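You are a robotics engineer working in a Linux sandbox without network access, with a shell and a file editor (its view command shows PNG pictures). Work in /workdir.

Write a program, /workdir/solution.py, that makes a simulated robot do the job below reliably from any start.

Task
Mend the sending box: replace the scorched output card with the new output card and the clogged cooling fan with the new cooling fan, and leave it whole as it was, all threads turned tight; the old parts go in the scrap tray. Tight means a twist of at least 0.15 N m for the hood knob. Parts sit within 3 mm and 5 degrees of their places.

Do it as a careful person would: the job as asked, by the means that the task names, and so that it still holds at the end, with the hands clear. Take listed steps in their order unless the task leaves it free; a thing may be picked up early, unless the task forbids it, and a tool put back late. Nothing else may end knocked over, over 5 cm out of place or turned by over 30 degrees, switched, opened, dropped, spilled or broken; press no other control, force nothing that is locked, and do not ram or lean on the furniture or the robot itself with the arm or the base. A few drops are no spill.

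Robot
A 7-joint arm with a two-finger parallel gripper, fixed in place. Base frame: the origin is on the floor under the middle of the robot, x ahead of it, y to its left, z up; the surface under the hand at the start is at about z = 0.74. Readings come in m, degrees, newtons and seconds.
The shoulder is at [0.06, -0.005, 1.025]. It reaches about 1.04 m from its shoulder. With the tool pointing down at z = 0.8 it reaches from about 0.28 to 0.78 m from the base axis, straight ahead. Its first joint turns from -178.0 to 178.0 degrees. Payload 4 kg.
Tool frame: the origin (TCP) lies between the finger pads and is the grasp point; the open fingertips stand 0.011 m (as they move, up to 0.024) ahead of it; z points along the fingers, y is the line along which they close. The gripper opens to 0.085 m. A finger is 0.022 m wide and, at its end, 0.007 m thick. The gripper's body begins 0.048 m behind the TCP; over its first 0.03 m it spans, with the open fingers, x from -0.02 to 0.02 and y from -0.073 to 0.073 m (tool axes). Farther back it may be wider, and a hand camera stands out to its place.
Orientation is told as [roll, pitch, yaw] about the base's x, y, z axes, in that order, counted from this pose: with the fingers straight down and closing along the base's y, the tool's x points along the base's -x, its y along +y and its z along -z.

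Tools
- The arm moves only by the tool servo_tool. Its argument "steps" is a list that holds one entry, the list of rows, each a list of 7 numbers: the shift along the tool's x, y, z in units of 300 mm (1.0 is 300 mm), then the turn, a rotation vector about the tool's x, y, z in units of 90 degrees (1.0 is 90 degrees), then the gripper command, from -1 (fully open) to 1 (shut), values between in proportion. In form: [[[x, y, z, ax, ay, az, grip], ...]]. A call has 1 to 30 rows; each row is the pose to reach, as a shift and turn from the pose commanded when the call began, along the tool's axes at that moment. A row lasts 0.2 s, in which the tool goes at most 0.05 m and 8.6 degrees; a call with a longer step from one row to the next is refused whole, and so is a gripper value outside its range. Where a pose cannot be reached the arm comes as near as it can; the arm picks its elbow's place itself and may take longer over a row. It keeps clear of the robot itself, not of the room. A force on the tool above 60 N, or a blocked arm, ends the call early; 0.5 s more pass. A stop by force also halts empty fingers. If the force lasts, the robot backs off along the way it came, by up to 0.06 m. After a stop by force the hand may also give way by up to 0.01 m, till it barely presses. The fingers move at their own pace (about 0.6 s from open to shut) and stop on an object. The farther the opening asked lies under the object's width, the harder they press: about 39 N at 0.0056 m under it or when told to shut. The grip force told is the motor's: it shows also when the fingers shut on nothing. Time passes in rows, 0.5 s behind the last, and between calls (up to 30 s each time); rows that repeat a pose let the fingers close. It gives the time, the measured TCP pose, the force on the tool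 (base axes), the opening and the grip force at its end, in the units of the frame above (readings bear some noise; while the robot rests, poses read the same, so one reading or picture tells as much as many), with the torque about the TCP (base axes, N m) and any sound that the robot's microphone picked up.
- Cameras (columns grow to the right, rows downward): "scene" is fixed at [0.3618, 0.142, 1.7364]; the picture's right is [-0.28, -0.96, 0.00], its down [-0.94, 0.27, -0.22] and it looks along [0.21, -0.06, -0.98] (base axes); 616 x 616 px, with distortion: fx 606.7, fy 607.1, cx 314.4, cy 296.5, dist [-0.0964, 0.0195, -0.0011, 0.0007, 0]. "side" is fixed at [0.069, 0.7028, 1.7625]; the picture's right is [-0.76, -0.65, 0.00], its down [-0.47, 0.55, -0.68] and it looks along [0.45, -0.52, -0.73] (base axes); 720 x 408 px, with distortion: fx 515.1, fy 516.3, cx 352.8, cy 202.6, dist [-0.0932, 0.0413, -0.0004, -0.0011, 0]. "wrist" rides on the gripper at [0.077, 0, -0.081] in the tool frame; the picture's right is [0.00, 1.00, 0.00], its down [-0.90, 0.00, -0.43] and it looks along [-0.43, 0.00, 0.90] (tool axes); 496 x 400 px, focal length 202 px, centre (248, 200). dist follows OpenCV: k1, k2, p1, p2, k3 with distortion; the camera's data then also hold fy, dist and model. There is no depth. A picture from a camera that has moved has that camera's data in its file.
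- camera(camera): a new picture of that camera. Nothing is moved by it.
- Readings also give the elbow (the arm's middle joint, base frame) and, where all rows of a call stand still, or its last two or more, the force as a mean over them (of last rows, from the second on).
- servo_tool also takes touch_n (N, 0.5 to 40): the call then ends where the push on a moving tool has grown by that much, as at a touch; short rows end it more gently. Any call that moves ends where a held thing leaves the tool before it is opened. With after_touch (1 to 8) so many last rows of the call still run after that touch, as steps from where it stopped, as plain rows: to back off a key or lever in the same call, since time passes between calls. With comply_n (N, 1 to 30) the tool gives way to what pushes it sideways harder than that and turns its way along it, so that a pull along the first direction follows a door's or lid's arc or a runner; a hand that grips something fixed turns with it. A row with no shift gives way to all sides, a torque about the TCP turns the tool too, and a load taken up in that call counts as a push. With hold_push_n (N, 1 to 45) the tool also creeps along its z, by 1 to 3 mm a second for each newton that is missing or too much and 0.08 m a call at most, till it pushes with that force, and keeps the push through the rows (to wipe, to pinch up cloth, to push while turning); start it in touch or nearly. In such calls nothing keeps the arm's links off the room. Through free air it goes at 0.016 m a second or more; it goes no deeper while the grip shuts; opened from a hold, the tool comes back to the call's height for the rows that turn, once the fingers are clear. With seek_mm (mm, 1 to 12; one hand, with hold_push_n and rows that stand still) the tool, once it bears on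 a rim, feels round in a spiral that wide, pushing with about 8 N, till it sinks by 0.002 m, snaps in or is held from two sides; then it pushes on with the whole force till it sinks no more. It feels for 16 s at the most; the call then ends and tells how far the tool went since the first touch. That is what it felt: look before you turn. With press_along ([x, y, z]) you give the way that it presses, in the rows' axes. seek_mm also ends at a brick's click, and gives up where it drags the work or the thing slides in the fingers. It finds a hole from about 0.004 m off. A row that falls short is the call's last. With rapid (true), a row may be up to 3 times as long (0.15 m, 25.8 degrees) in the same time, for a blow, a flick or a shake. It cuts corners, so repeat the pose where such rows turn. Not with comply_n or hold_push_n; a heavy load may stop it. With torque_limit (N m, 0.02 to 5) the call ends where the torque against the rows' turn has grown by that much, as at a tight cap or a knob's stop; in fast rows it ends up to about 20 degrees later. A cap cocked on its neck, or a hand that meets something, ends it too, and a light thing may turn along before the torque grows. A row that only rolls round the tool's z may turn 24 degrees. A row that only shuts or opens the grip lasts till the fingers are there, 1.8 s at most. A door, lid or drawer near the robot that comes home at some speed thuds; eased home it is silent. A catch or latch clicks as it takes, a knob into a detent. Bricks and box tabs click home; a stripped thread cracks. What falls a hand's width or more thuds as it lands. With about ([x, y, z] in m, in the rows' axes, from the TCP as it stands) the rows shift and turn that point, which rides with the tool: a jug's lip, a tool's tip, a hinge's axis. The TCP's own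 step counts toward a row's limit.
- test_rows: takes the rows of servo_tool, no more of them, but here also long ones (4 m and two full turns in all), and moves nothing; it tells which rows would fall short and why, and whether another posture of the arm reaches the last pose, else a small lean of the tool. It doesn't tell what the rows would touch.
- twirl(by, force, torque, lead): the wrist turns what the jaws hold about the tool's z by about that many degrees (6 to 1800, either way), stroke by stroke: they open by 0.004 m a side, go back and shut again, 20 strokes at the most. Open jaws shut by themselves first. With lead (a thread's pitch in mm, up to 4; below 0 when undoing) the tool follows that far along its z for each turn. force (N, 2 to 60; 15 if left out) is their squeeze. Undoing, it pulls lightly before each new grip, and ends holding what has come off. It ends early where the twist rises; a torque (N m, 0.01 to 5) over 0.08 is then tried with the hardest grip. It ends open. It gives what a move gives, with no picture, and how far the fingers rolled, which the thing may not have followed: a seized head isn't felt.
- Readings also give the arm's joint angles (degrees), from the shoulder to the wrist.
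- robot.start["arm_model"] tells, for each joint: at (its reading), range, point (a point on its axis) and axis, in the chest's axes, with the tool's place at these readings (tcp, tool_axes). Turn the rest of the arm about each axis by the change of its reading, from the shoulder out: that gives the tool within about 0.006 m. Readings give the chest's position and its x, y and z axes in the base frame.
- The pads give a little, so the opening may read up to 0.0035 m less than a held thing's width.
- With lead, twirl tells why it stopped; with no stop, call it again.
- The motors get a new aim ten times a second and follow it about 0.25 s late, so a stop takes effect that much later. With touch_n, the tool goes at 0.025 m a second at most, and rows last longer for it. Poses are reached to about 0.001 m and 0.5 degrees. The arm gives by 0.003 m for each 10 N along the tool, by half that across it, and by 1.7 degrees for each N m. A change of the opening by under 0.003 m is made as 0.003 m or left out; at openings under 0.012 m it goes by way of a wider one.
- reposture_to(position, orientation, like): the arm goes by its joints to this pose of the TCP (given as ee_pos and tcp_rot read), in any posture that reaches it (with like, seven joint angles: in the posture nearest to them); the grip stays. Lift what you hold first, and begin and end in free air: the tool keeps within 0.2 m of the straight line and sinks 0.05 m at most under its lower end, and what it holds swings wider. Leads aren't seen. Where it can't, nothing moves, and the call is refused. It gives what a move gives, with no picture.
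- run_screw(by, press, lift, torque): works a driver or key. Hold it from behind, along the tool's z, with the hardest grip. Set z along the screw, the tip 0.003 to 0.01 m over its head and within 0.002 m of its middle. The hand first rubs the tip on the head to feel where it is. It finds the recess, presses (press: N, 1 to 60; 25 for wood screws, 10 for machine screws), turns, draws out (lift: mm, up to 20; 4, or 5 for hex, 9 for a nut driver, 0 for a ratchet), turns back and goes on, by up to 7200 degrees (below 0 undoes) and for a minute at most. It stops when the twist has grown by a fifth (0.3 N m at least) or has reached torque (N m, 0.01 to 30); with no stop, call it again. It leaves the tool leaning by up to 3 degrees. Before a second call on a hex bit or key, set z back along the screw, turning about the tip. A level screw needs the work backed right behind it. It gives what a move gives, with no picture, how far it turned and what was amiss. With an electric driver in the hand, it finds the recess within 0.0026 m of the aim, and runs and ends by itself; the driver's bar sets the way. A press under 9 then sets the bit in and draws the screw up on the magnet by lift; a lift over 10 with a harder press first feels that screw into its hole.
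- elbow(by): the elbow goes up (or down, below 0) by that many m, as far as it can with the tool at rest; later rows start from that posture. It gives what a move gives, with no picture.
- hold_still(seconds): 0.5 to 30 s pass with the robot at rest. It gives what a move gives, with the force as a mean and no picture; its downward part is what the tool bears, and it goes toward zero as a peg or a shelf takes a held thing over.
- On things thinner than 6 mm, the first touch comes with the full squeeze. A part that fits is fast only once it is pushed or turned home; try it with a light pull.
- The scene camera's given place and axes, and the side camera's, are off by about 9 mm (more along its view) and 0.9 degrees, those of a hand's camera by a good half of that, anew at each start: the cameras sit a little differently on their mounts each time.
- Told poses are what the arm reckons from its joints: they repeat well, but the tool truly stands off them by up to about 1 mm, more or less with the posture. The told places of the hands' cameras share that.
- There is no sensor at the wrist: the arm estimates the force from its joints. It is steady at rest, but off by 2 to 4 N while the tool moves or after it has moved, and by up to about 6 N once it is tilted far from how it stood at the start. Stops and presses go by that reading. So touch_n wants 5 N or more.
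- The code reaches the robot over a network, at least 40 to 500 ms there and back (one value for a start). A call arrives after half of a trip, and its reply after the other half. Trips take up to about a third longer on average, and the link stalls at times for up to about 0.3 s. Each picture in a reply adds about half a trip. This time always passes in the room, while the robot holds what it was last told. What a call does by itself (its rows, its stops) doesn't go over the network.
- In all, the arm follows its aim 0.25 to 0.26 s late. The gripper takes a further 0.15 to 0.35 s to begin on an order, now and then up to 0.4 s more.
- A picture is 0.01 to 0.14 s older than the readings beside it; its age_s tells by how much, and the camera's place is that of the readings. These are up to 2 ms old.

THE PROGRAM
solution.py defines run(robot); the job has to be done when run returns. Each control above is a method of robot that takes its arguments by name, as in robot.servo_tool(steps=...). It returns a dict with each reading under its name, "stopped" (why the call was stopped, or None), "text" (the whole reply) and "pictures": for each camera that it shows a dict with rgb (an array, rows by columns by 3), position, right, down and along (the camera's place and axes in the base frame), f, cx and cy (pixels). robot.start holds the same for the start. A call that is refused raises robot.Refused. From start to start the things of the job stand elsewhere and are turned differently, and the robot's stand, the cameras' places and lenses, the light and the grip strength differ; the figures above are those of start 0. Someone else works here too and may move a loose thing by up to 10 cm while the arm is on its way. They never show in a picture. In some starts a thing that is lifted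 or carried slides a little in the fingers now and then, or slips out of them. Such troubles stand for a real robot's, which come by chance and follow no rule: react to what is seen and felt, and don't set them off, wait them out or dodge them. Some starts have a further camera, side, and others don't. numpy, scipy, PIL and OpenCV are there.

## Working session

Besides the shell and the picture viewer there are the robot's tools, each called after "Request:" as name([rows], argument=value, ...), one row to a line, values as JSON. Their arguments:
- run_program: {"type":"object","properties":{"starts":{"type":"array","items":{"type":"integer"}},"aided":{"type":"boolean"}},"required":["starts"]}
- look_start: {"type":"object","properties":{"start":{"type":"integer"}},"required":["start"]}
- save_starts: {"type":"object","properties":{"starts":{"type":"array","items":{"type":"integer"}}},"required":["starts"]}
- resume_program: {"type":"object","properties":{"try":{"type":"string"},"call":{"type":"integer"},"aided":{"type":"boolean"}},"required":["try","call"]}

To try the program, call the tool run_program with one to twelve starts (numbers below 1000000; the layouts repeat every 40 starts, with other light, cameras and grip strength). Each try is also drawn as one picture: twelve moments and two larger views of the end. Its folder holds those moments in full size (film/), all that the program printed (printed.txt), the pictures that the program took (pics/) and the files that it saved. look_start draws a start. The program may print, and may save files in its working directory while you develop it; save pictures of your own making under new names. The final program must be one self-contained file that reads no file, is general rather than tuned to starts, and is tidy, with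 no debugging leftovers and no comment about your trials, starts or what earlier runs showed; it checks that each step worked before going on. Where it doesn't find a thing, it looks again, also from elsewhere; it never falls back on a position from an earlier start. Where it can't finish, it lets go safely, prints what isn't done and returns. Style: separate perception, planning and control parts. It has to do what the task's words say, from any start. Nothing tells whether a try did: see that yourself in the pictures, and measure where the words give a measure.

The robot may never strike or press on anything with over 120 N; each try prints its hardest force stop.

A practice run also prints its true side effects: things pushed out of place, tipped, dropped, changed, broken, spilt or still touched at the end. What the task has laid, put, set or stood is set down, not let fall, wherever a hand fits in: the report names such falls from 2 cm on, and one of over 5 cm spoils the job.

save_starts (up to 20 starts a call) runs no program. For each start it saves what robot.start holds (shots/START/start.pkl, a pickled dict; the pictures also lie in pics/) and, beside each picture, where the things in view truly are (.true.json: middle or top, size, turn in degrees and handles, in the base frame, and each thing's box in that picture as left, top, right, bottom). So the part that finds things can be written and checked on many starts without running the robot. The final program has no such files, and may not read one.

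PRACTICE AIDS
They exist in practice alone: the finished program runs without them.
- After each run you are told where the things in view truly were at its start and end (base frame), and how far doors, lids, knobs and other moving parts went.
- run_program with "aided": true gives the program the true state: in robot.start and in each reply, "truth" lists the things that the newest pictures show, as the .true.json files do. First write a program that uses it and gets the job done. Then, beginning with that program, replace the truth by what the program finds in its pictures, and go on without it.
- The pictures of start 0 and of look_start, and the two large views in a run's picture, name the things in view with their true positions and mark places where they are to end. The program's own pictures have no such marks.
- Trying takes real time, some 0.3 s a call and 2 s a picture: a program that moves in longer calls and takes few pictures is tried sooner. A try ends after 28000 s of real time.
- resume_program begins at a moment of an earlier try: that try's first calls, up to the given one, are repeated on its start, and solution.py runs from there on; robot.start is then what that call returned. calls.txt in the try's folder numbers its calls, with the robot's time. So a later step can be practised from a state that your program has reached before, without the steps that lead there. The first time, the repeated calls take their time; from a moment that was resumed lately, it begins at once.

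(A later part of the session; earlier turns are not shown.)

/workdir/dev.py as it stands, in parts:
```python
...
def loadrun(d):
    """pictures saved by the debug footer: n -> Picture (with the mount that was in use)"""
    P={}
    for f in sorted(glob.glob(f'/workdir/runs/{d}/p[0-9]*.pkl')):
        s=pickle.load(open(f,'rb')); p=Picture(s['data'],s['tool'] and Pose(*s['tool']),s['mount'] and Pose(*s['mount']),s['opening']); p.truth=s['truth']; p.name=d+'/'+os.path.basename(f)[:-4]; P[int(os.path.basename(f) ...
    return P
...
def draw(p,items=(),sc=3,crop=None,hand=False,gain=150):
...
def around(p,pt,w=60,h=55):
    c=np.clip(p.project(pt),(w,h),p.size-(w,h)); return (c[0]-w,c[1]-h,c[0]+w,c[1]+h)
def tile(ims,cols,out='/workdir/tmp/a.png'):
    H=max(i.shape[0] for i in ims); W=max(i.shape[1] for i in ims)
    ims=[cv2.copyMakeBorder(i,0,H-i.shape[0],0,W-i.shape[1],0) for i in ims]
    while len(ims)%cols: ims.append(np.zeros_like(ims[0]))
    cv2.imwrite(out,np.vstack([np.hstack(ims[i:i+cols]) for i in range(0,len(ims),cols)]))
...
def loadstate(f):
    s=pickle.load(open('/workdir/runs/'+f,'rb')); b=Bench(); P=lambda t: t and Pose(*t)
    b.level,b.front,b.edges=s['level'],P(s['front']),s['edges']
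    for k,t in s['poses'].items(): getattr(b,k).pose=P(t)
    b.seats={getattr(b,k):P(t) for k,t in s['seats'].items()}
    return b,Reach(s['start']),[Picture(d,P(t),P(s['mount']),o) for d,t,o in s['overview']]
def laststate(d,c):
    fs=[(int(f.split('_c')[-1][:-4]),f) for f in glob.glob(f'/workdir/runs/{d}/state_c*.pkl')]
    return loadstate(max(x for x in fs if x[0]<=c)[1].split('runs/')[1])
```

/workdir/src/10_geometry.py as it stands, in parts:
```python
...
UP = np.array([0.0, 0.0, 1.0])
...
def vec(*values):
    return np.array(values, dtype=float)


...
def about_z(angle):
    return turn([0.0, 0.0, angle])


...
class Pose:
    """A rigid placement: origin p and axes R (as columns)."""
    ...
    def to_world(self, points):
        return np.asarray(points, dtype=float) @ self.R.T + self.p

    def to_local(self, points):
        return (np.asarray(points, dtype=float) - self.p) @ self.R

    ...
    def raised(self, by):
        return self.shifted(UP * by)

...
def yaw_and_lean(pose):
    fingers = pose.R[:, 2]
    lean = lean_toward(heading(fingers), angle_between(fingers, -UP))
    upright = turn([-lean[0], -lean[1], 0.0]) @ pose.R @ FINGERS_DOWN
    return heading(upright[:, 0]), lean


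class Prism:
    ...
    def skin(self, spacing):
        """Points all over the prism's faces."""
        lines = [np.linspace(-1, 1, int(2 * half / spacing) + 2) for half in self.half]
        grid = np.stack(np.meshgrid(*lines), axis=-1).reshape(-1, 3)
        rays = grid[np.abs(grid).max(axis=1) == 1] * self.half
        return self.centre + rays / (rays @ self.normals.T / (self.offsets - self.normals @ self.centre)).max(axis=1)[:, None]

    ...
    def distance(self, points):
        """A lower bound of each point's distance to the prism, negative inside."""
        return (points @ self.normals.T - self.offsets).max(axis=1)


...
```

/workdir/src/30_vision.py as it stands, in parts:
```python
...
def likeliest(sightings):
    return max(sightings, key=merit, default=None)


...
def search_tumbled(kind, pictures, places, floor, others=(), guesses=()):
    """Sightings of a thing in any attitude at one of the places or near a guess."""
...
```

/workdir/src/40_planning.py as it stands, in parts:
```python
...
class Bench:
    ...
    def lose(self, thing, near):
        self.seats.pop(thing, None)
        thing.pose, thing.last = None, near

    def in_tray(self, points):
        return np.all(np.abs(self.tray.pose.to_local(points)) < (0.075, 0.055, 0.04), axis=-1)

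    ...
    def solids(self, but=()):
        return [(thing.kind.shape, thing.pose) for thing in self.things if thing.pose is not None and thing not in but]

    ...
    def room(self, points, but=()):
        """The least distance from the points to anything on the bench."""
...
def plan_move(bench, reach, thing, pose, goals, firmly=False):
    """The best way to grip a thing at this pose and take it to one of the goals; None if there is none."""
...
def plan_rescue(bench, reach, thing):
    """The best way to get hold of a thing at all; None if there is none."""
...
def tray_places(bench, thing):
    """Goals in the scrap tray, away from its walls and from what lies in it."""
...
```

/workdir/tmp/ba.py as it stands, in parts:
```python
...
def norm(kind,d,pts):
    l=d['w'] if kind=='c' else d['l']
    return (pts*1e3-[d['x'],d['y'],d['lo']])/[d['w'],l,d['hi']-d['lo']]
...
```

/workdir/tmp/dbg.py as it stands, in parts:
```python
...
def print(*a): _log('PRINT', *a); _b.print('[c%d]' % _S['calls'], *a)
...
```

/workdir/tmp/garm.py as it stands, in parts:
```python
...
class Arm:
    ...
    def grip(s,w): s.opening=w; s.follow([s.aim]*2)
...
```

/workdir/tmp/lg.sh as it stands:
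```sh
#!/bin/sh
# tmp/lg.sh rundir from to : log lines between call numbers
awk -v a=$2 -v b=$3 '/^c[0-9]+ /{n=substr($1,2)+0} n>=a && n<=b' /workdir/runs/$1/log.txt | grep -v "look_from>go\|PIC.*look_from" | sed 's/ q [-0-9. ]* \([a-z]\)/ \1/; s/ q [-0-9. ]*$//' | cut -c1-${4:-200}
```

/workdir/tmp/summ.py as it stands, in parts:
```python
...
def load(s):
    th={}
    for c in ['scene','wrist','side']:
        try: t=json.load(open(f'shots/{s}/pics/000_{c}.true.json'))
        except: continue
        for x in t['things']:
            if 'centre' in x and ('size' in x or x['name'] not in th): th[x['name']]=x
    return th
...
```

Request:
run_program(starts=[112,113,114,115,116,117,118,119,120,121,122,123])

```text
start 112: the program ran to its end; ended at 1268 s after 340 calls; force stops 0; side effects: none; picture: runs/045_start112/film.png
truly, at the start (base frame, m): cooling fan middle [0.837, 0.278, 0.765], turned -143.0 degrees; sending box hood middle [0.725, 0.08, 0.787], turned -90.0 degrees; output card middle [0.686, 0.262, 0.766], turned -84.0 degrees; hood knob middle [0.725, 0.08, 0.835], turned -90.0 degrees; scrap tray top [0.73, -0.155, 0.744], turned -90.0 degrees; sending box middle [0.725, 0.08, 0.788], turned -90.0 degrees; scrap tray middle [0.73, -0.155, 0.755], turned -90.0 degrees; spares holder middle [0.686, 0.262, 0.751], turned -84.0 degrees
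truly, at the end (base frame, m): cooling fan middle [0.725, 0.018, 0.78], turned -89.0 degrees; sending box hood middle [0.724, 0.08, 0.787], turned -89.0 degrees; output card middle [0.697, 0.126, 0.779], turned -90.0 degrees; hood knob middle [0.724, 0.08, 0.835], turned -126.0 degrees; scorched output card middle [0.767, -0.155, 0.747], turned -178.0 degrees; clogged cooling fan middle [0.692, -0.155, 0.769], turned 180.0 degrees; scrap tray top [0.73, -0.155, 0.744], turned -90.0 degrees; sending box middle [0.724, 0.08, 0.788], turned -89.0 degrees; module puller middle [0.86, 0.06, 0.772], turned 180.0 degrees; spares holder middle [0.686, 0.262, 0.751], turned -84.0 degrees; sending box leaflet middle [1.01, 0.104, 0.873], turned -85.0 degrees; scrap tray middle [0.73, -0.155, 0.755], turned -90.0 degrees
[c150] fit the new fan: the held thing slipped out of the fingers
[c246] screw the hood knob on tight: the fingers did not close on the hood knob
[c276] screw the hood knob on tight: the held thing slipped out of the fingers
[c339] The box is mended.

start 113: the program ran to its end; ended at 845 s after 211 calls; force stops 0; side effects: none; picture: runs/045_start113/film.png
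truly, at the start (base frame, m): cooling fan middle [0.489, 0.145, 0.765], turned -148.0 degrees; sending box hood middle [0.675, 0.08, 0.787], turned -90.0 degrees; output card middle [0.59, 0.334, 0.766], turned -105.0 degrees; hood knob middle [0.675, 0.08, 0.835], turned -90.0 degrees; scrap tray top [0.68, -0.155, 0.744], turned -90.0 degrees; sending box middle [0.675, 0.08, 0.788], turned -90.0 degrees; scrap tray middle [0.68, -0.155, 0.755], turned -90.0 degrees
truly, at the end (base frame, m): cooling fan middle [0.674, 0.018, 0.78], turned -90.0 degrees; sending box hood middle [0.674, 0.08, 0.787], turned -90.0 degrees; output card middle [0.648, 0.126, 0.779], turned -90.0 degrees; hood knob middle [0.674, 0.079, 0.835], turned -126.0 degrees; scorched output card middle [0.717, -0.156, 0.747], turned 180.0 degrees; clogged cooling fan middle [0.642, -0.155, 0.769], turned 180.0 degrees; scrap tray top [0.68, -0.155, 0.744], turned -90.0 degrees; sending box middle [0.674, 0.079, 0.788], turned -90.0 degrees; module puller middle [0.81, 0.06, 0.772], turned 180.0 degrees; sending box leaflet middle [0.965, 0.073, 0.873], turned -90.0 degrees; scrap tray middle [0.68, -0.155, 0.755], turned -90.0 degrees; spares holder middle [0.59, 0.334, 0.751], turned -105.0 degrees
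[c210] The box is mended.

start 114: the program ran to its end; ended at 803 s after 206 calls; force stops 0; side effects: none; picture: runs/045_start114/film.png
truly, at the start (base frame, m): cooling fan middle [0.663, 0.266, 0.765], turned 65.0 degrees; sending box hood middle [0.675, -0.02, 0.787], turned -90.0 degrees; output card middle [0.834, 0.117, 0.766], turned -76.0 degrees; hood knob middle [0.675, -0.02, 0.835], turned -90.0 degrees; scrap tray top [0.68, -0.255, 0.744], turned -90.0 degrees
truly, at the end (base frame, m): cooling fan middle [0.675, -0.082, 0.78], turned 91.0 degrees; sending box hood middle [0.674, -0.02, 0.787], turned -90.0 degrees; output card middle [0.648, 0.025, 0.779], turned -89.0 degrees; hood knob middle [0.674, -0.02, 0.835], turned 72.0 degrees; scorched output card middle [0.717, -0.257, 0.747], turned 180.0 degrees; clogged cooling fan middle [0.641, -0.255, 0.769], turned 0.0 degrees; scrap tray top [0.68, -0.255, 0.744], turned -90.0 degrees; sending box middle [0.674, -0.02, 0.788], turned -89.0 degrees; module puller middle [0.81, -0.04, 0.772], turned 180.0 degrees; spares holder middle [0.833, 0.117, 0.751], turned -76.0 degrees; scrap tray middle [0.68, -0.255, 0.755], turned -90.0 degrees; sending box leaflet middle [1.006, -0.055, 0.873], turned -92.0 degrees
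[c205] The box is mended.

start 115: the program ran to its end; ended at 848 s after 209 calls; force stops 0; side effects: none; picture: runs/045_start115/film.png
truly, at the start (base frame, m): cooling fan middle [0.782, 0.12, 0.765], turned 20.0 degrees; sending box hood middle [0.725, -0.07, 0.787], turned -90.0 degrees; output card middle [0.727, 0.19, 0.766], turned -91.0 degrees; hood knob middle [0.725, -0.07, 0.835], turned -90.0 degrees; scrap tray top [0.73, -0.305, 0.744], turned -90.0 degrees; sending box middle [0.725, -0.07, 0.788], turned -90.0 degrees
truly, at the end (base frame, m): cooling fan middle [0.725, -0.132, 0.78], turned 90.0 degrees; sending box hood middle [0.725, -0.069, 0.787], turned -90.0 degrees; output card middle [0.699, -0.024, 0.779], turned -90.0 degrees; hood knob middle [0.725, -0.07, 0.835], turned -98.0 degrees; scorched output card middle [0.691, -0.303, 0.747], turned 1.0 degrees; clogged cooling fan middle [0.768, -0.305, 0.769], turned 0.0 degrees; scrap tray top [0.73, -0.305, 0.744], turned -90.0 degrees; sending box middle [0.725, -0.07, 0.788], turned -90.0 degrees; module puller middle [0.86, -0.09, 0.772], turned 180.0 degrees; scrap tray middle [0.73, -0.305, 0.755], turned -90.0 degrees; spares holder middle [0.727, 0.19, 0.751], turned -91.0 degrees; sending box leaflet middle [1.039, -0.126, 0.873], turned -99.0 degrees
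[c208] The box is mended.

start 116: the program ran to its end; ended at 840 s after 207 calls; force stops 0; side effects: none; picture: runs/045_start116/film.png
truly, at the start (base frame, m): cooling fan middle [0.537, 0.227, 0.765], turned 74.0 degrees; sending box hood middle [0.625, 0.03, 0.787], turned -90.0 degrees; output card middle [0.7, 0.192, 0.766], turned -82.0 degrees; hood knob middle [0.625, 0.03, 0.835], turned -90.0 degrees; scrap tray top [0.63, -0.205, 0.744], turned -90.0 degrees; sending box middle [0.625, 0.03, 0.788], turned -90.0 degrees; spares holder middle [0.7, 0.192, 0.751], turned -82.0 degrees; module puller middle [0.76, 0.01, 0.772], turned 180.0 degrees
truly, at the end (base frame, m): cooling fan middle [0.625, -0.032, 0.78], turned 91.0 degrees; sending box hood middle [0.625, 0.03, 0.787], turned -90.0 degrees; output card middle [0.598, 0.076, 0.779], turned -90.0 degrees; hood knob middle [0.624, 0.03, 0.835], turned 61.0 degrees; scorched output card middle [0.669, -0.203, 0.747], turned -180.0 degrees; clogged cooling fan middle [0.593, -0.205, 0.769], turned 0.0 degrees; scrap tray top [0.63, -0.205, 0.744], turned -90.0 degrees; sending box middle [0.624, 0.03, 0.788], turned -90.0 degrees; module puller middle [0.76, 0.01, 0.772], turned 180.0 degrees; spares holder middle [0.7, 0.192, 0.751], turned -82.0 degrees; sending box leaflet middle [0.906, 0.111, 0.873], turned -86.0 degrees; scrap tray middle [0.63, -0.205, 0.755], turned -90.0 degrees
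[c206] The box is mended.

start 117: the program ran to its end; ended at 916 s after 237 calls; force stops 0; side effects: none; picture: runs/045_start117/film.png
truly, at the start (base frame, m): cooling fan middle [0.715, 0.125, 0.765], turned 133.0 degrees; sending box hood middle [0.725, -0.07, 0.787], turned -90.0 degrees; output card middle [0.639, 0.172, 0.766], turned -77.0 degrees; hood knob middle [0.725, -0.07, 0.835], turned -90.0 degrees; scrap tray top [0.73, -0.305, 0.744], turned -90.0 degrees
truly, at the end (base frame, m): cooling fan middle [0.725, -0.133, 0.78], turned 90.0 degrees; sending box hood middle [0.724, -0.07, 0.787], turned -90.0 degrees; output card middle [0.698, -0.025, 0.779], turned -89.0 degrees; hood knob middle [0.724, -0.07, 0.835], turned -96.0 degrees; scorched output card middle [0.69, -0.303, 0.747], turned 0.0 degrees; clogged cooling fan middle [0.768, -0.306, 0.751], turned 41.0 degrees; scrap tray top [0.73, -0.305, 0.744], turned -90.0 degrees; sending box middle [0.724, -0.07, 0.788], turned -90.0 degrees; module puller middle [0.86, -0.09, 0.772], turned 180.0 degrees; sending box leaflet middle [1.005, -0.01, 0.873], turned -95.0 degrees; scrap tray middle [0.73, -0.305, 0.755], turned -90.0 degrees; spares holder middle [0.638, 0.172, 0.751], turned -77.0 degrees
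[c118] put the clogged fan in the scrap tray: the held thing slipped out of the fingers
[c236] The box is mended.

start 118: the program ran to its end; ended at 827 s after 216 calls; force stops 0; side effects: none; picture: runs/045_start118/film.png
truly, at the start (base frame, m): cooling fan middle [0.478, 0.088, 0.765], turned 13.0 degrees; sending box hood middle [0.575, 0.08, 0.787], turned -90.0 degrees; output card middle [0.495, 0.246, 0.766], turned -63.0 degrees; hood knob middle [0.575, 0.08, 0.835], turned -90.0 degrees; scrap tray top [0.58, -0.155, 0.744], turned -90.0 degrees; spares holder middle [0.494, 0.246, 0.751], turned -63.0 degrees; sending box middle [0.575, 0.08, 0.788], turned -90.0 degrees
truly, at the end (base frame, m): cooling fan middle [0.575, 0.018, 0.78], turned 91.0 degrees; sending box hood middle [0.574, 0.08, 0.787], turned -89.0 degrees; output card middle [0.547, 0.126, 0.779], turned -90.0 degrees; hood knob middle [0.574, 0.08, 0.835], turned 40.0 degrees; scorched output card middle [0.617, -0.156, 0.747], turned -180.0 degrees; clogged cooling fan middle [0.541, -0.155, 0.769], turned -180.0 degrees; scrap tray top [0.58, -0.155, 0.744], turned -90.0 degrees; sending box middle [0.574, 0.08, 0.788], turned -89.0 degrees; module puller middle [0.71, 0.06, 0.772], turned 180.0 degrees; spares holder middle [0.495, 0.246, 0.751], turned -63.0 degrees; sending box leaflet middle [0.864, 0.183, 0.873], turned -89.0 degrees; scrap tray middle [0.58, -0.155, 0.755], turned -90.0 degrees
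[c215] The box is mended.

start 119: the program ran to its end; ended at 672 s after 139 calls; force stops 0; side effects: none; picture: runs/045_start119/film.png
truly, at the start (base frame, m): cooling fan middle [0.662, 0.168, 0.765], turned 64.0 degrees; sending box hood middle [0.675, -0.02, 0.787], turned -90.0 degrees; output card middle [0.584, 0.152, 0.766], turned -91.0 degrees; hood knob middle [0.675, -0.02, 0.835], turned -90.0 degrees; scrap tray top [0.68, -0.255, 0.744], turned -90.0 degrees; spares holder middle [0.584, 0.152, 0.751], turned -91.0 degrees; sending box middle [0.675, -0.02, 0.788], turned -90.0 degrees
truly, at the end (base frame, m): cooling fan middle [0.662, 0.168, 0.765], turned 64.0 degrees; sending box hood middle [0.507, -0.255, 0.78], turned -90.0 degrees; output card middle [0.7, 0.026, 0.779], turned -90.0 degrees; output card middle [0.584, 0.152, 0.766], turned -91.0 degrees; hood knob middle [0.545, -0.04, 0.748], turned -103.0 degrees; scorched output card middle [0.603, -0.179, 0.76], turned 7.0 degrees; clogged cooling fan middle [0.675, -0.082, 0.78], turned -90.0 degrees; scrap tray top [0.68, -0.255, 0.744], turned -90.0 degrees; sending box middle [0.675, -0.02, 0.788], turned -90.0 degrees; scrap tray middle [0.68, -0.255, 0.755], turned -90.0 degrees; module puller middle [0.81, -0.04, 0.772], turned 180.0 degrees; spares holder middle [0.584, 0.152, 0.751], turned -91.0 degrees; sending box leaflet middle [0.955, -0.035, 0.873], turned -89.0 degrees
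[c66] put the scorched card in the scrap tray: the held thing slipped out of the fingers
[c89] put the scorched card in the scrap tray: there is no way to grip the scorched card
[c101] put the scorched card in the scrap tray: there is no way to grip the scorched card
[c113] put the scorched card in the scrap tray: there is no way to grip the scorched card
[c126] put the scorched card in the scrap tray: there is no way to grip the scorched card
[c138] put the scorched card in the scrap tray: there is no way to grip the scorched card
[c138] Giving up: could not put the scorched card in the scrap tray. Not done: put the scorched card in the scrap tray; fit the new card; put the clogged fan in the scrap tray; fit the new fan; put the hood back; screw the hood knob on tight.

start 120: the program ran to its end; ended at 839 s after 209 calls; force stops 0; side effects: none; picture: runs/045_start120/film.png
truly, at the start (base frame, m): cooling fan middle [0.554, 0.281, 0.765], turned 44.0 degrees; sending box hood middle [0.625, 0.03, 0.787], turned -90.0 degrees; output card middle [0.758, 0.144, 0.766], turned -56.0 degrees; hood knob middle [0.625, 0.03, 0.835], turned -90.0 degrees; scrap tray top [0.63, -0.205, 0.744], turned -90.0 degrees; sending box middle [0.625, 0.03, 0.788], turned -90.0 degrees
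truly, at the end (base frame, m): cooling fan middle [0.625, -0.031, 0.78], turned 90.0 degrees; sending box hood middle [0.625, 0.031, 0.787], turned -90.0 degrees; output card middle [0.599, 0.076, 0.778], turned -90.0 degrees; hood knob middle [0.625, 0.03, 0.835], turned 68.0 degrees; scorched output card middle [0.669, -0.205, 0.747], turned 180.0 degrees; clogged cooling fan middle [0.593, -0.205, 0.769], turned 0.0 degrees; scrap tray top [0.63, -0.205, 0.744], turned -90.0 degrees; sending box middle [0.625, 0.03, 0.788], turned -90.0 degrees; module puller middle [0.76, 0.01, 0.772], turned 180.0 degrees; spares holder middle [0.759, 0.144, 0.751], turned -56.0 degrees; scrap tray middle [0.63, -0.205, 0.755], turned -90.0 degrees; sending box leaflet middle [0.942, 0.049, 0.873], turned -95.0 degrees
[c208] The box is mended.

start 121: the program ran to its end; ended at 843 s after 211 calls; force stops 0; side effects: none; picture: runs/045_start121/film.png
truly, at the start (base frame, m): cooling fan middle [0.74, 0.087, 0.765], turned 163.0 degrees; sending box hood middle [0.625, 0.03, 0.787], turned -90.0 degrees; output card middle [0.708, 0.222, 0.766], turned -108.0 degrees; hood knob middle [0.625, 0.03, 0.835], turned -90.0 degrees; scrap tray top [0.63, -0.205, 0.744], turned -90.0 degrees; sending box middle [0.625, 0.03, 0.788], turned -90.0 degrees; spares holder middle [0.708, 0.222, 0.751], turned -108.0 degrees
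truly, at the end (base frame, m): cooling fan middle [0.625, -0.032, 0.78], turned 91.0 degrees; sending box hood middle [0.625, 0.03, 0.787], turned -90.0 degrees; output card middle [0.598, 0.076, 0.779], turned -90.0 degrees; hood knob middle [0.624, 0.03, 0.835], turned 75.0 degrees; scorched output card middle [0.666, -0.204, 0.747], turned -180.0 degrees; clogged cooling fan middle [0.592, -0.205, 0.769], turned 0.0 degrees; scrap tray top [0.63, -0.205, 0.744], turned -90.0 degrees; sending box middle [0.624, 0.03, 0.788], turned -89.0 degrees; module puller middle [0.76, 0.01, 0.772], turned 180.0 degrees; spares holder middle [0.708, 0.222, 0.751], turned -108.0 degrees; scrap tray middle [0.63, -0.205, 0.755], turned -90.0 degrees; sending box leaflet middle [0.935, -0.004, 0.873], turned -80.0 degrees
[c210] The box is mended.

start 122: the program ran to its end; ended at 838 s after 209 calls; force stops 0; side effects: none; picture: runs/045_start122/film.png
truly, at the start (base frame, m): cooling fan middle [0.756, 0.237, 0.765], turned 122.0 degrees; sending box hood middle [0.675, -0.02, 0.787], turned -90.0 degrees; output card middle [0.754, 0.141, 0.766], turned -126.0 degrees; hood knob middle [0.675, -0.02, 0.835], turned -90.0 degrees; scrap tray top [0.68, -0.255, 0.744], turned -90.0 degrees; sending box middle [0.675, -0.02, 0.788], turned -90.0 degrees; scrap tray middle [0.68, -0.255, 0.755], turned -90.0 degrees
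truly, at the end (base frame, m): cooling fan middle [0.675, -0.082, 0.78], turned 91.0 degrees; sending box hood middle [0.674, -0.02, 0.787], turned -90.0 degrees; output card middle [0.648, 0.026, 0.779], turned -90.0 degrees; hood knob middle [0.674, -0.02, 0.835], turned 71.0 degrees; scorched output card middle [0.72, -0.255, 0.747], turned 178.0 degrees; clogged cooling fan middle [0.643, -0.255, 0.769], turned 0.0 degrees; scrap tray top [0.68, -0.255, 0.744], turned -90.0 degrees; sending box middle [0.674, -0.02, 0.788], turned -90.0 degrees; module puller middle [0.81, -0.04, 0.772], turned 180.0 degrees; spares holder middle [0.755, 0.141, 0.751], turned -126.0 degrees; sending box leaflet middle [0.973, -0.062, 0.873], turned -89.0 degrees; scrap tray middle [0.68, -0.255, 0.755], turned -90.0 degrees
[c208] The box is mended.

start 123: the program ran to its end; ended at 814 s after 213 calls; force stops 0; side effects: none; picture: runs/045_start123/film.png
truly, at the start (base frame, m): cooling fan middle [0.572, 0.14, 0.765], turned -50.0 degrees; sending box hood middle [0.575, -0.02, 0.787], turned -90.0 degrees; output card middle [0.705, 0.226, 0.766], turned -55.0 degrees; hood knob middle [0.575, -0.02, 0.835], turned -90.0 degrees; scrap tray top [0.58, -0.255, 0.744], turned -90.0 degrees; sending box middle [0.575, -0.02, 0.788], turned -90.0 degrees; spares holder middle [0.705, 0.226, 0.751], turned -55.0 degrees; module puller middle [0.71, -0.04, 0.772], turned 180.0 degrees
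truly, at the end (base frame, m): cooling fan middle [0.575, -0.082, 0.78], turned -89.0 degrees; sending box hood middle [0.574, -0.02, 0.787], turned -90.0 degrees; output card middle [0.548, 0.026, 0.778], turned -90.0 degrees; hood knob middle [0.575, -0.02, 0.835], turned 67.0 degrees; scorched output card middle [0.617, -0.254, 0.747], turned -178.0 degrees; clogged cooling fan middle [0.543, -0.254, 0.769], turned 0.0 degrees; scrap tray top [0.58, -0.255, 0.744], turned -90.0 degrees; sending box middle [0.575, -0.02, 0.788], turned -90.0 degrees; module puller middle [0.71, -0.04, 0.772], turned 180.0 degrees; scrap tray middle [0.58, -0.255, 0.755], turned -90.0 degrees; sending box leaflet middle [0.884, -0.042, 0.873], turned -91.0 degrees; spares holder middle [0.705, 0.226, 0.751], turned -55.0 degrees
[c212] The box is mended.
```

```bash
cd /workdir && cat tmp/s.sh; tmp/s.sh runs/045_start119 60 92 170 2>/dev/null | head -90; ls runs/045_start119 | head -100 | tr '\n' ' '
```

```text
#!/bin/sh
/workdir/tmp/lg.sh $1 $2 $3 ${4:-200} | grep -v "close_in\|genexpr\|PIC\|measure_box\|lift\|let_go" | sed 's/_job_work>_HOOK>//; s/fit_[a-z]*>fetch>pick_up>//; s/>_drop_follow//; s/ t[0-9]* / /; s/close_on>close_on>set_opening/close/; s/take>reach_for>//; s/empty_hand>park>//; s/ [0-9.]*s$//; s/stopped in row [0-9]*: //'
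calls.txt film film.png log.txt p001.pkl p002.pkl p003.pkl p004.pkl p005.pkl p006.pkl p007.pkl p008.pkl p009.pkl p010.pkl p011.pkl p012.pkl p013.pkl p014.pkl p015.pkl p016.pkl p017.pkl p018.pkl p019.pkl p020.pkl p021.pkl p022.pkl p023.pkl p024.pkl p025.pkl p026.pkl p027.pkl p028.pkl p029.pkl p030.pkl p031.pkl p032.pkl p033.pkl p034.pkl p035.pkl p036.pkl p037.pkl p038.pkl p039.pkl p040.pkl p041.pkl p042.pkl p043.pkl p044.pkl p045.pkl p046.pkl p047.pkl p048.pkl p049.pkl p050.pkl p051.pkl p052.pkl p053.pkl p054.pkl pics printed.txt solution.py state_c13.pkl state_c19.pkl state_c35.pkl state_c50.pkl state_c54.pkl 
```

```bash
cd /workdir && cat dev.py; cat tmp/tile.py; cat tmp/pk.py; ls runs/045_start119/pics | tr '\n' ' '
```

```text
import glob,pickle,json,sys,os,time
for f in sorted(glob.glob('/workdir/src/*.py')): exec(compile(open(f).read(),f,'exec'))
def loadold(f,mount=CAMERA_MOUNT):
    s=pickle.load(open(f,'rb')); cam='scene' if 'dist' in s['pic'] else 'wrist'
    p=Picture(s['pic']) if cam=='scene' else Picture(s['pic'],Pose(s['p'],told_eye(s['pic']).R@CAMERA_MOUNT.R.T),mount,s['width']); p.truth=s.get('truth'); p.name='/'.join(f.split('/')[-2:])[:-4]
    return p
def load012(s):
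    c=pickle.load(open('/workdir/tmp/cal.pkl','rb'))[s]; m=CAMERA_MOUNT@Pose(c[0][:3]/1e3,turn(c[0][3:]))
    return {os.path.basename(f)[:-4]:loadold(f,m) for f in sorted(glob.glob(f'/workdir/runs/012_start{s}/*.pkl'))},Pose(*c[1:])
def loadrun(d):
    """pictures saved by the debug footer: n -> Picture (with the mount that was in use)"""
    P={}
    for f in sorted(glob.glob(f'/workdir/runs/{d}/p[0-9]*.pkl')):
        s=pickle.load(open(f,'rb')); p=Picture(s['data'],s['tool'] and Pose(*s['tool']),s['mount'] and Pose(*s['mount']),s['opening']); p.truth=s['truth']; p.name=d+'/'+os.path.basename(f)[:-4]; P[int(os.path.basename(f)[1:4])]=p
    return P
def tr(p,name,near=None):
    c=[x for x in p.truth if x['name']==name and 'centre' in x]
    if near is not None and c: return min(c,key=lambda x:np.linalg.norm(x['centre']-near))
    return c[0] if c else None
def draw(p,items=(),sc=3,crop=None,hand=False,gain=150):
    im=np.clip(p.rgb[:,:,::-1]*gain,0,255).astype(np.uint8)
    im=cv2.resize(im,None,fx=sc,fy=sc,interpolation=cv2.INTER_CUBIC)
    for shape,pose in items:
        pts,px,n,f=outline_points(p,shape,pose)
        if len(px):
            off,st=edge_offsets(p,px,n,f,2)
            for q,o,s in zip(px,off,st): cv2.circle(im,tuple(np.round(((q+0.5)*sc-0.5)*16).astype(int)),14,(0,255,0) if abs(o)<1 and s>0.025 else (0,0,255),-1,cv2.LINE_AA,4)
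    if hand:
        for part in hand_shape(p.opening)[1:]:
            E=p.project(p.tool.to_world(part.points))[part.ends][part.rim(p.tool.to_local(p.eye.p))]
            for u,v in E: cv2.line(im,tuple(((u+.5)*sc).astype(int)),tuple(((v+.5)*sc).astype(int)),(255,255,0),1)
    if crop is not None: x0,y0,x1,y1=crop; im=im[int(y0*sc):int(y1*sc),int(x0*sc):int(x1*sc)]
    im=np.ascontiguousarray(im); cv2.putText(im,getattr(p,'name',''),(4,14),0,0.45,(0,255,255),1)
    return im
def around(p,pt,w=60,h=55):
    c=np.clip(p.project(pt),(w,h),p.size-(w,h)); return (c[0]-w,c[1]-h,c[0]+w,c[1]+h)
def tile(ims,cols,out='/workdir/tmp/a.png'):
    H=max(i.shape[0] for i in ims); W=max(i.shape[1] for i in ims)
    ims=[cv2.copyMakeBorder(i,0,H-i.shape[0],0,W-i.shape[1],0) for i in ims]
    while len(ims)%cols: ims.append(np.zeros_like(ims[0]))
    cv2.imwrite(out,np.vstack([np.hstack(ims[i:i+cols]) for i in range(0,len(ims),cols)]))
np.set_printoptions(precision=3,suppress=True,linewidth=160)
def loadstate(f):
    s=pickle.load(open('/workdir/runs/'+f,'rb')); b=Bench(); P=lambda t: t and Pose(*t)
    b.level,b.front,b.edges=s['level'],P(s['front']),s['edges']
    for k,t in s['poses'].items(): getattr(b,k).pose=P(t)
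    b.seats={getattr(b,k):P(t) for k,t in s['seats'].items()}
    return b,Reach(s['start']),[Picture(d,P(t),P(s['mount']),o) for d,t,o in s['overview']]
def laststate(d,c):
    fs=[(int(f.split('_c')[-1][:-4]),f) for f in glob.glob(f'/workdir/runs/{d}/state_c*.pkl')]
    return loadstate(max(x for x in fs if x[0]<=c)[1].split('runs/')[1])
import sys,cv2,numpy as np
out=sys.argv[1]; sc=float(sys.argv[2]); cols=int(sys.argv[3])
ims=[]
for f in sys.argv[4:]:
    im=cv2.imread(f); im=cv2.resize(im,None,fx=sc,fy=sc,interpolation=cv2.INTER_CUBIC if sc>1 else cv2.INTER_AREA)
    cv2.putText(im,'/'.join(f.split('/')[-2:])[:-4],(5,16),0,0.5,(0,255,255),1); ims.append(im)
H=max(i.shape[0] for i in ims); W=max(i.shape[1] for i in ims)
ims=[cv2.copyMakeBorder(i,0,H-i.shape[0],0,W-i.shape[1],0) for i in ims]
while len(ims)%cols: ims.append(np.zeros_like(ims[0]))
cv2.imwrite(out,np.vstack([np.hstack(ims[i:i+cols]) for i in range(0,len(ims),cols)]))
import sys,cv2,numpy as np,pickle
out=sys.argv[1]; sc=float(sys.argv[2]); cols=int(sys.argv[3]); x0,y0,x1,y1=map(int,sys.argv[4].split(','))
ims=[]
for f in sys.argv[5:]:
    im=np.ascontiguousarray(pickle.load(open(f,'rb'))['pic']['rgb'][y0:y1,x0:x1,::-1]); im=cv2.resize(im,None,fx=sc,fy=sc,interpolation=cv2.INTER_CUBIC if sc>1 else cv2.INTER_AREA)
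    cv2.putText(im,'/'.join(f.split('/')[-2:])[:-4],(5,16),0,0.5,(0,255,255),1); ims.append(im)
while len(ims)%cols: ims.append(np.zeros_like(ims[0]))
cv2.imwrite(out,np.vstack([np.hstack(ims[i:i+cols]) for i in range(0,len(ims),cols)]))
000_scene.json 000_scene.png 000_side.json 000_side.png 000_wrist.json 000_wrist.png 001_scene.json 001_scene.png 004_wrist.json 004_wrist.png 006_wrist.json 006_wrist.png 009_wrist.json 009_wrist.png 011_wrist.json 011_wrist.png 014_wrist.json 014_wrist.png 016_wrist.json 016_wrist.png 019_wrist.json 019_wrist.png 021_wrist.json 021_wrist.png 024_wrist.json 024_wrist.png 025_wrist.json 025_wrist.png 028_wrist.json 028_wrist.png 048_wrist.json 048_wrist.png 050_wrist.json 050_wrist.png 052_wrist.json 052_wrist.png 065_wrist.json 065_wrist.png 067_wrist.json 067_wrist.png 070_wrist.json 070_wrist.png 072_wrist.json 072_wrist.png 074_wrist.json 074_wrist.png 085_wrist.json 085_wrist.png 087_wrist.json 087_wrist.png 090_wrist.json 090_wrist.png 092_wrist.json 092_wrist.png 096_wrist.json 096_wrist.png 098_wrist.json 098_wrist.png 100_wrist.json 100_wrist.png 102_wrist.json 102_wrist.png 104_wrist.json 104_wrist.png 107_wrist.json 107_wrist.png 110_wrist.json 110_wrist.png 112_wrist.json 112_wrist.png 114_wrist.json 114_wrist.png 116_wrist.json 116_wrist.png 118_wrist.json 118_wrist.png 120_wrist.json 120_wrist.png 123_wrist.json 123_wrist.png 125_wrist.json 125_wrist.png 127_wrist.json 127_wrist.png 129_wrist.json 129_wrist.png 131_wrist.json 131_wrist.png 133_wrist.json 133_wrist.png 137_wrist.json 137_wrist.png 139_wrist.json 139_wrist.png 141_wrist.json 141_wrist.png 143_wrist.json 143_wrist.png 145_wrist.json 145_wrist.png 147_wrist.json 147_wrist.png 150_wrist.json 150_wrist.png 152_wrist.json 152_wrist.png 154_wrist.json 154_wrist.png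 156_wrist.json 156_wrist.png 158_wrist.json 158_wrist.png 160_wrist.json 160_wrist.png 
```

```bash
cd /workdir && cat tmp/lg.sh; tmp/s.sh 045_start119 60 92 170 | head -70
```

```text
#!/bin/sh
# tmp/lg.sh rundir from to : log lines between call numbers
awk -v a=$2 -v b=$3 '/^c[0-9]+ /{n=substr($1,2)+0} n>=a && n<=b' /workdir/runs/$1/log.txt | grep -v "look_from>go\|PIC.*look_from" | sed 's/ q [-0-9. ]* \([a-z]\)/ \1/; s/ q [-0-9. ]*$//' | cut -c1-${4:-200}
c64 scrap>pick_up>take>close [0.6496, 0.0271, 0.8112] [0.0, -0.2, -89.9] F [-2.1, 1.2, -0.1] w 0.0079 34.8
c66 scrap>go [0.6971, -0.1597, 0.9079] [9.3, -4.6, -153.5] F [-1.5, 3.0, -2.8] w 0.0 24.6 heard: thud | the held thing left the tool
PRINT put the scorched card in the scrap tray: the held thing slipped out of the fingers
    search OLD_CARD [ 586.9 -185.   743.1] y97.6 t84.0 score 0.43 supp 0.46
    search_tumbled OLD_CARD [ 603.  -177.8  759.5] y-82.1 t139.4 score 0.78 supp 0.94
    search OLD_CARD [ 601.7 -176.5  743.2] y-87.9 t84.0 score 0.52 supp 0.31
    search OLD_CARD [ 603.9 -184.9  741.7] y97.3 t84.0 score 0.39 supp 0.60
    search_tumbled OLD_CARD [ 603.  -177.9  759.6] y-82.1 t139.4 score 0.78 supp 0.95
    plan_move scorched card None
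    plan_move scorched card None
    plan_rescue scorched card None
PRINT put the scorched card in the scrap tray: there is no way to grip the scorched card
```

```bash
cd /workdir && cat > tmp/v.py <<'E'
from dev import *
P=loadrun('045_start119')
pt=vec(0.603,-0.179,0.76)
tile([draw(P[n],sc=3,crop=around(P[n],pt,70,55)) for n in (25,26,27,28,29,30)],3)
E
./py tmp/v.py
```

```text
(no output)
```

View /workdir/tmp/a.png

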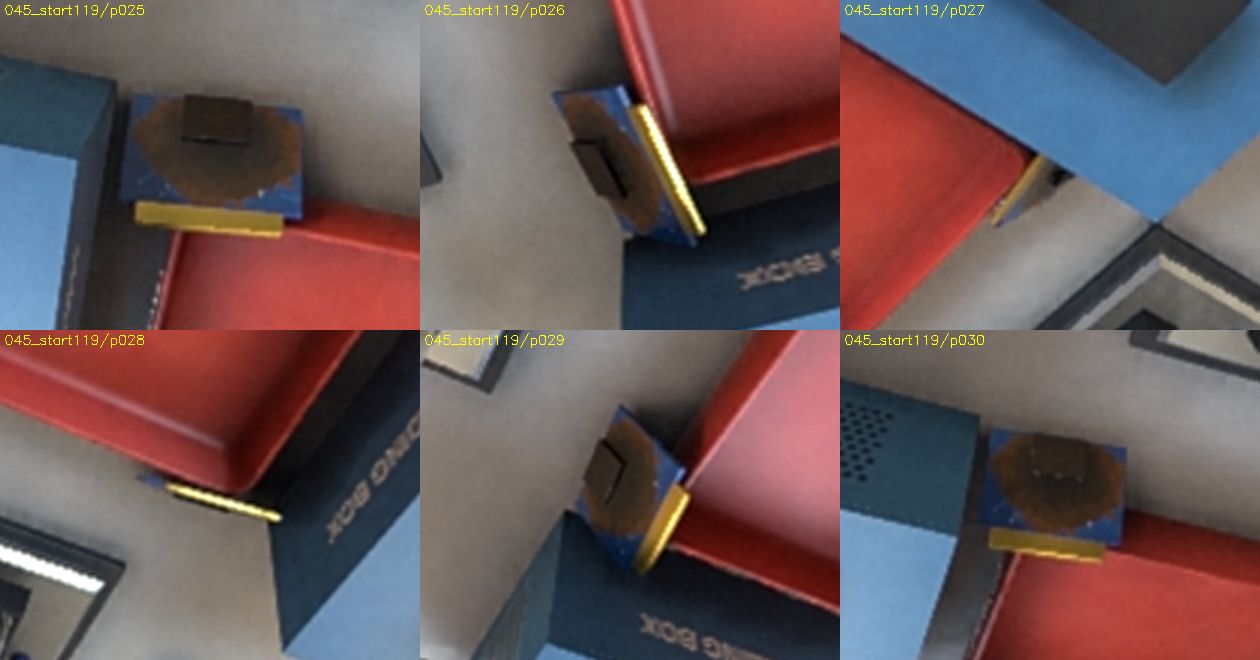

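```bash
cd /workdir; cat tmp/t_flat.py; nproc; cat > tmp/t_119.py <<'E'
from dev import *
b,reach,survey=laststate('045_start119',66)
P=loadrun('045_start119')
card=b.old_card; b.lose(card,card.pose)
pics=[P[n] for n in range(26,32)]
ground=b.ground(vec(.603,-.178,0),0.03,0.006); places=np.vstack([ground+UP*h for h in np.arange(0.004,0.11,0.006)])
s=likeliest(search_tumbled(card.kind,pics,places,b.level-0.001,b.solids([card]),[card.last]))
print(s.pose.p,s.pose.tilt); card.pose=s.pose
pickle.dump((s.pose.p,s.pose.R),open('/workdir/tmp/pose119.pkl','wb'))
goals=tray_places(b,card)
print(plan_move(b,reach,card,card.pose,goals), plan_rescue(b,reach,card))
h=b.hood.pose; b.hood.pose=None
for m in plan_move(b,reach,card,card.pose,goals), plan_rescue(b,reach,card):
    if m: t=m.pose@m.grip.tool; print(m.dislike,t.p,yaw_and_lean(t),m.grip.width)
E
./py tmp/t_119.py
```

```text
from dev import *
import re
from multiprocessing import Pool
def state_after(run,frag):
    L=[l for l in open(f'/workdir/runs/{run}/log.txt') if l.startswith('=== done') and frag in l]
    return L and f'{run}/state_c{int(L[0].split(" c")[-1])}.pkl'
runs={}
for d in sorted(glob.glob('/workdir/runs/0[23]*_start*')):
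    run=os.path.basename(d)
    if int(run[:3]) in (26,27,33,34,39) and state_after(run,'scorched card in the scrap'): runs[int(run.split('start')[1])%40]=run
def one(item):
    k,run=item; f=state_after(run,'scorched card in the scrap'); b,reach,survey=loadstate(f); slot=pickle.load(open('/workdir/runs/'+f,'rb'))['slot']
    card=b.new_card; card.pose=None
    goals=[(0,b.box.pose@CARD_SLOTS[slot]@Pose(R=t)) for t in HALF_TURNS]
    spots=free_spots(b,reach,card,survey,b.front.to_world((-0.13,-0.02,0)))
    ends={}
    for g in usual_grips(h for h in card.kind.holds if h.firm and h.width>.05):
        lean=round(angle_between(g.tool.R[:,2],-UP))
        if lean>=30:
            ok=plan_set_down(b,reach,card,g,goals)
            if ok: ends[lean]=min(ends.get(lean,999),round(ok[0]))
    out=[]
    for c,s in spots:
        st=plan_stations(b,reach,card,[(0,s)],goals,True)
        out.append(int(sum(x[0]<300 for x in st[::5])))
    return k,(b.box.pose.p[:2]).round(3),round(b.box.pose.yaw),slot,ends,out
if __name__=='__main__':
    for r in Pool(2).map(one,[x for x in sorted(runs.items()) if len(sys.argv)<2 or str(x[0]) in sys.argv[1:]]): print(*r)
2
[ 0.603 -0.178  0.76 ] 139.37253117229014
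None None
61.509127020269794 [ 0.601 -0.167  0.766] (-82.88695709312019, array([-24.104,  -3.696])) 0.056
9.068193227806235 [ 0.603 -0.178  0.775] (97.25617401948797, array([ 0.084, -0.657])) 0.0555
```

```bash
cd /workdir && cat > tmp/t_mc.py <<'E'
from dev import *
from multiprocessing import Pool
def state_after(run,frag):
    L=[l for l in open(f'/workdir/runs/{run}/log.txt') if l.startswith('=== done') and frag in l]
    return L and f'{run}/state_c{int(L[0].split(" c")[-1])}.pkl'
runs=[os.path.basename(d) for d in sorted(glob.glob('/workdir/runs/045_start*'))]
def settle(b,thing,pose):
    """lower until touching bench or something"""
    pts=np.vstack([p.skin(0.003) for p in thing.kind.shape])
    z=pose.to_world(pts)[:,2].min(); pose=pose.raised(b.level-z)
    return pose if b.room(pose.to_world(pts),[thing])>0.0005 else None
def one(seed):
    rng=np.random.default_rng(seed); run=runs[seed%len(runs)]
    b,reach,survey=loadstate(state_after(run,'tell the scorched'))
    name=['old_card','old_fan','knob'][seed//len(runs)%3]; thing=getattr(b,name); b.lose(thing,thing.pose)
    while True:
        p=b.front.to_world((rng.uniform(-.2,.12),rng.uniform(-.3,.2),0))
        rest=thing.kind.rests[-1 if name!='knob' else rng.integers(2)]
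        pose=Pose(p,about_z(rng.uniform(0,360))@rest.axes)
        if b.in_tray(p): continue
        pose=settle(b,thing,pose)
        if pose: break
    thing.pose=pose
    pts=pose.to_world(np.vstack([p.skin(0.003) for p in thing.kind.shape]))
    near=sorted((round(min(part.distance(o.pose.to_local(pts)).min() for part in o.kind.shape)*1000),o.name) for o in b.things if o.pose is not None and o is not thing and o not in b.seats)[:2]
    ok=bool(plan_rescue(b,reach,thing)); ok2=ok
    if not ok:
        for o in (b.hood,b.new_fan,b.knob):
            if o is not thing: o.pose=None
        ok2=bool(plan_rescue(b,reach,thing))
    return name,ok,ok2,near,b.front.to_local(pose.p)[:2].round(3),round(np.linalg.norm(pose.p[:2]),2)
if __name__=='__main__':
    t=time.time(); R=Pool(2).map(one,range(int(sys.argv[1])))
    for n in ('old_card','old_fan','knob'):
        r=[x for x in R if x[0]==n]; print(n,len(r),sum(not x[1] for x in r),sum(not x[2] for x in r))
    for x in R:
        if not x[1]: print(*x)
    print(time.time()-t)
E
./py tmp/t_mc.py 216
```

```text
old_card 72 1 0
old_fan 72 0 0
knob 72 0 0
old_card False True [(1, 'scrap tray'), (4, 'hood')] [-0.078 -0.138] 0.5
219.76536536216736
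```

```bash
cd /workdir && cat tmp/r.py tmp/x_lose.py tmp/x_table.py; cat tmp/ed.py; grep -n "stands_free\|\.blocked" src/*.py; sed -n 60,70p runs/045_start119/calls.txt | cut -c1-150; grep -n "^c6[5-7]" runs/045_start119/log.txt | cut -c1-120
```

```text
_TABLE=[((0.5523, 0.1125, 0.9537),'039_start78/state_c55.pkl',('old_card',(.549,.125,.875)),2),
((0.6307, 0.1315, 0.9323),'039_start83/state_c108.pkl',('new_card',(.6387,.1419,.8545)),1),
((0.6549, 0.1261, 0.932),'039_start77/state_c75.pkl',('new_card',(.6519,.1339,.8539)),1)]

def _HOOK(job):
    b = job.bench
    if _LOSE:
        t = getattr(b, _LOSE[0]); b.lose(t, Pose(_LOSE[1], t.pose.R))
    for _ in range(_NSTEPS):
        if not job.steps: break
        job.persist(*job.steps[0]); job.steps.pop(0)

# ---- dev only: choose the resume state by the tool's place. _TABLE = [(ee_pos, state file, lose, nsteps)]
_run2 = run
def run(robot):
    global _RESUME, _LOSE, _NSTEPS
    _, _RESUME, _LOSE, _NSTEPS = min(_TABLE, key=lambda e: np.linalg.norm(np.array(e[0]) - robot.start['ee_pos']))
    _RESUME = '/workdir/runs/' + _RESUME
    _run2(robot)
def sub(f,a,b):
    f='/workdir/'+(f if '/' in f else 'src/'+f+'.py'); s=open(f).read(); assert s.count(a)==1,(f,s.count(a),a[:80]); open(f,'w').write(s.replace(a,b))
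src/40_planning.py:75:        self.blocked = []       # places that looked free and were not
src/40_planning.py:110:    def stands_free(self, thing):
src/40_planning.py:302:    for place in bench.blocked:
src/60_job.py:70:            self.bench.blocked.append(goal.p)
src/60_job.py:121:            if thing not in self.bench.seats and self.bench.stands_free(thing):
60 342.5 s camera
61 343.9 s servo_tool
62 346.1 s servo_tool
63 347.1 s servo_tool
64 348.6 s servo_tool
65 351.4 s servo_tool
66 355.9 s servo_tool
67 357.4 s servo_tool
68 359.4 s servo_tool
69 363.3 s servo_tool
70 363.4 s camera
93:c65 t351 scrap>pick_up>take>lift [0.6499, 0.0276, 0.839] [0.0, -0.2, -89.9] F [-0.8, 1.1, -1.8] w 0.0079 34.9 q -18.8
94:c66 t356 scrap>go [0.6971, -0.1597, 0.9079] [9.3, -4.6, -153.5] F [-1.5, 3.0, -2.8] w 0.0 24.6 q -0.5 76.7 33.7 heard
96:c67 t357 empty_hand>let_go>set_opening [0.6972, -0.1598, 0.9079] [9.4, -4.6, -153.5] F [-1.6, 3.0, -2.7] w 0.0259 0.1
```

```bash
cd /workdir && ./py tmp/t_flat.py 8 10 13; python3 - <<'E'
import json,glob
for s in (8,10,13,38,33):
    seen={}
    for f in glob.glob(f'/workdir/shots/{s}/pics/*.true.json'):
        for t in json.load(open(f))['things']:
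            if 'centre' in t: seen[t['name']]=t
    b=seen['sending box hood']['centre']; f=seen['cooling fan']['centre']
    print(s,round(f[0]-b[0],3),round(f[1]-b[1],3))
E
```

```text
8 [0.625 0.03 ] 0 0 {} [0, 0, 0, 0]
10 [ 0.575 -0.07 ] 0 0 {40: 20} [0, 0, 0, 0]
13 [ 0.677 -0.12 ] 0 0 {40: 20} [0, 0, 0, 0]
8 -0.166 0.057
10 -0.185 0.004
13 -0.16 0.094
38 -0.097 0.008
33 -0.186 0.065
```

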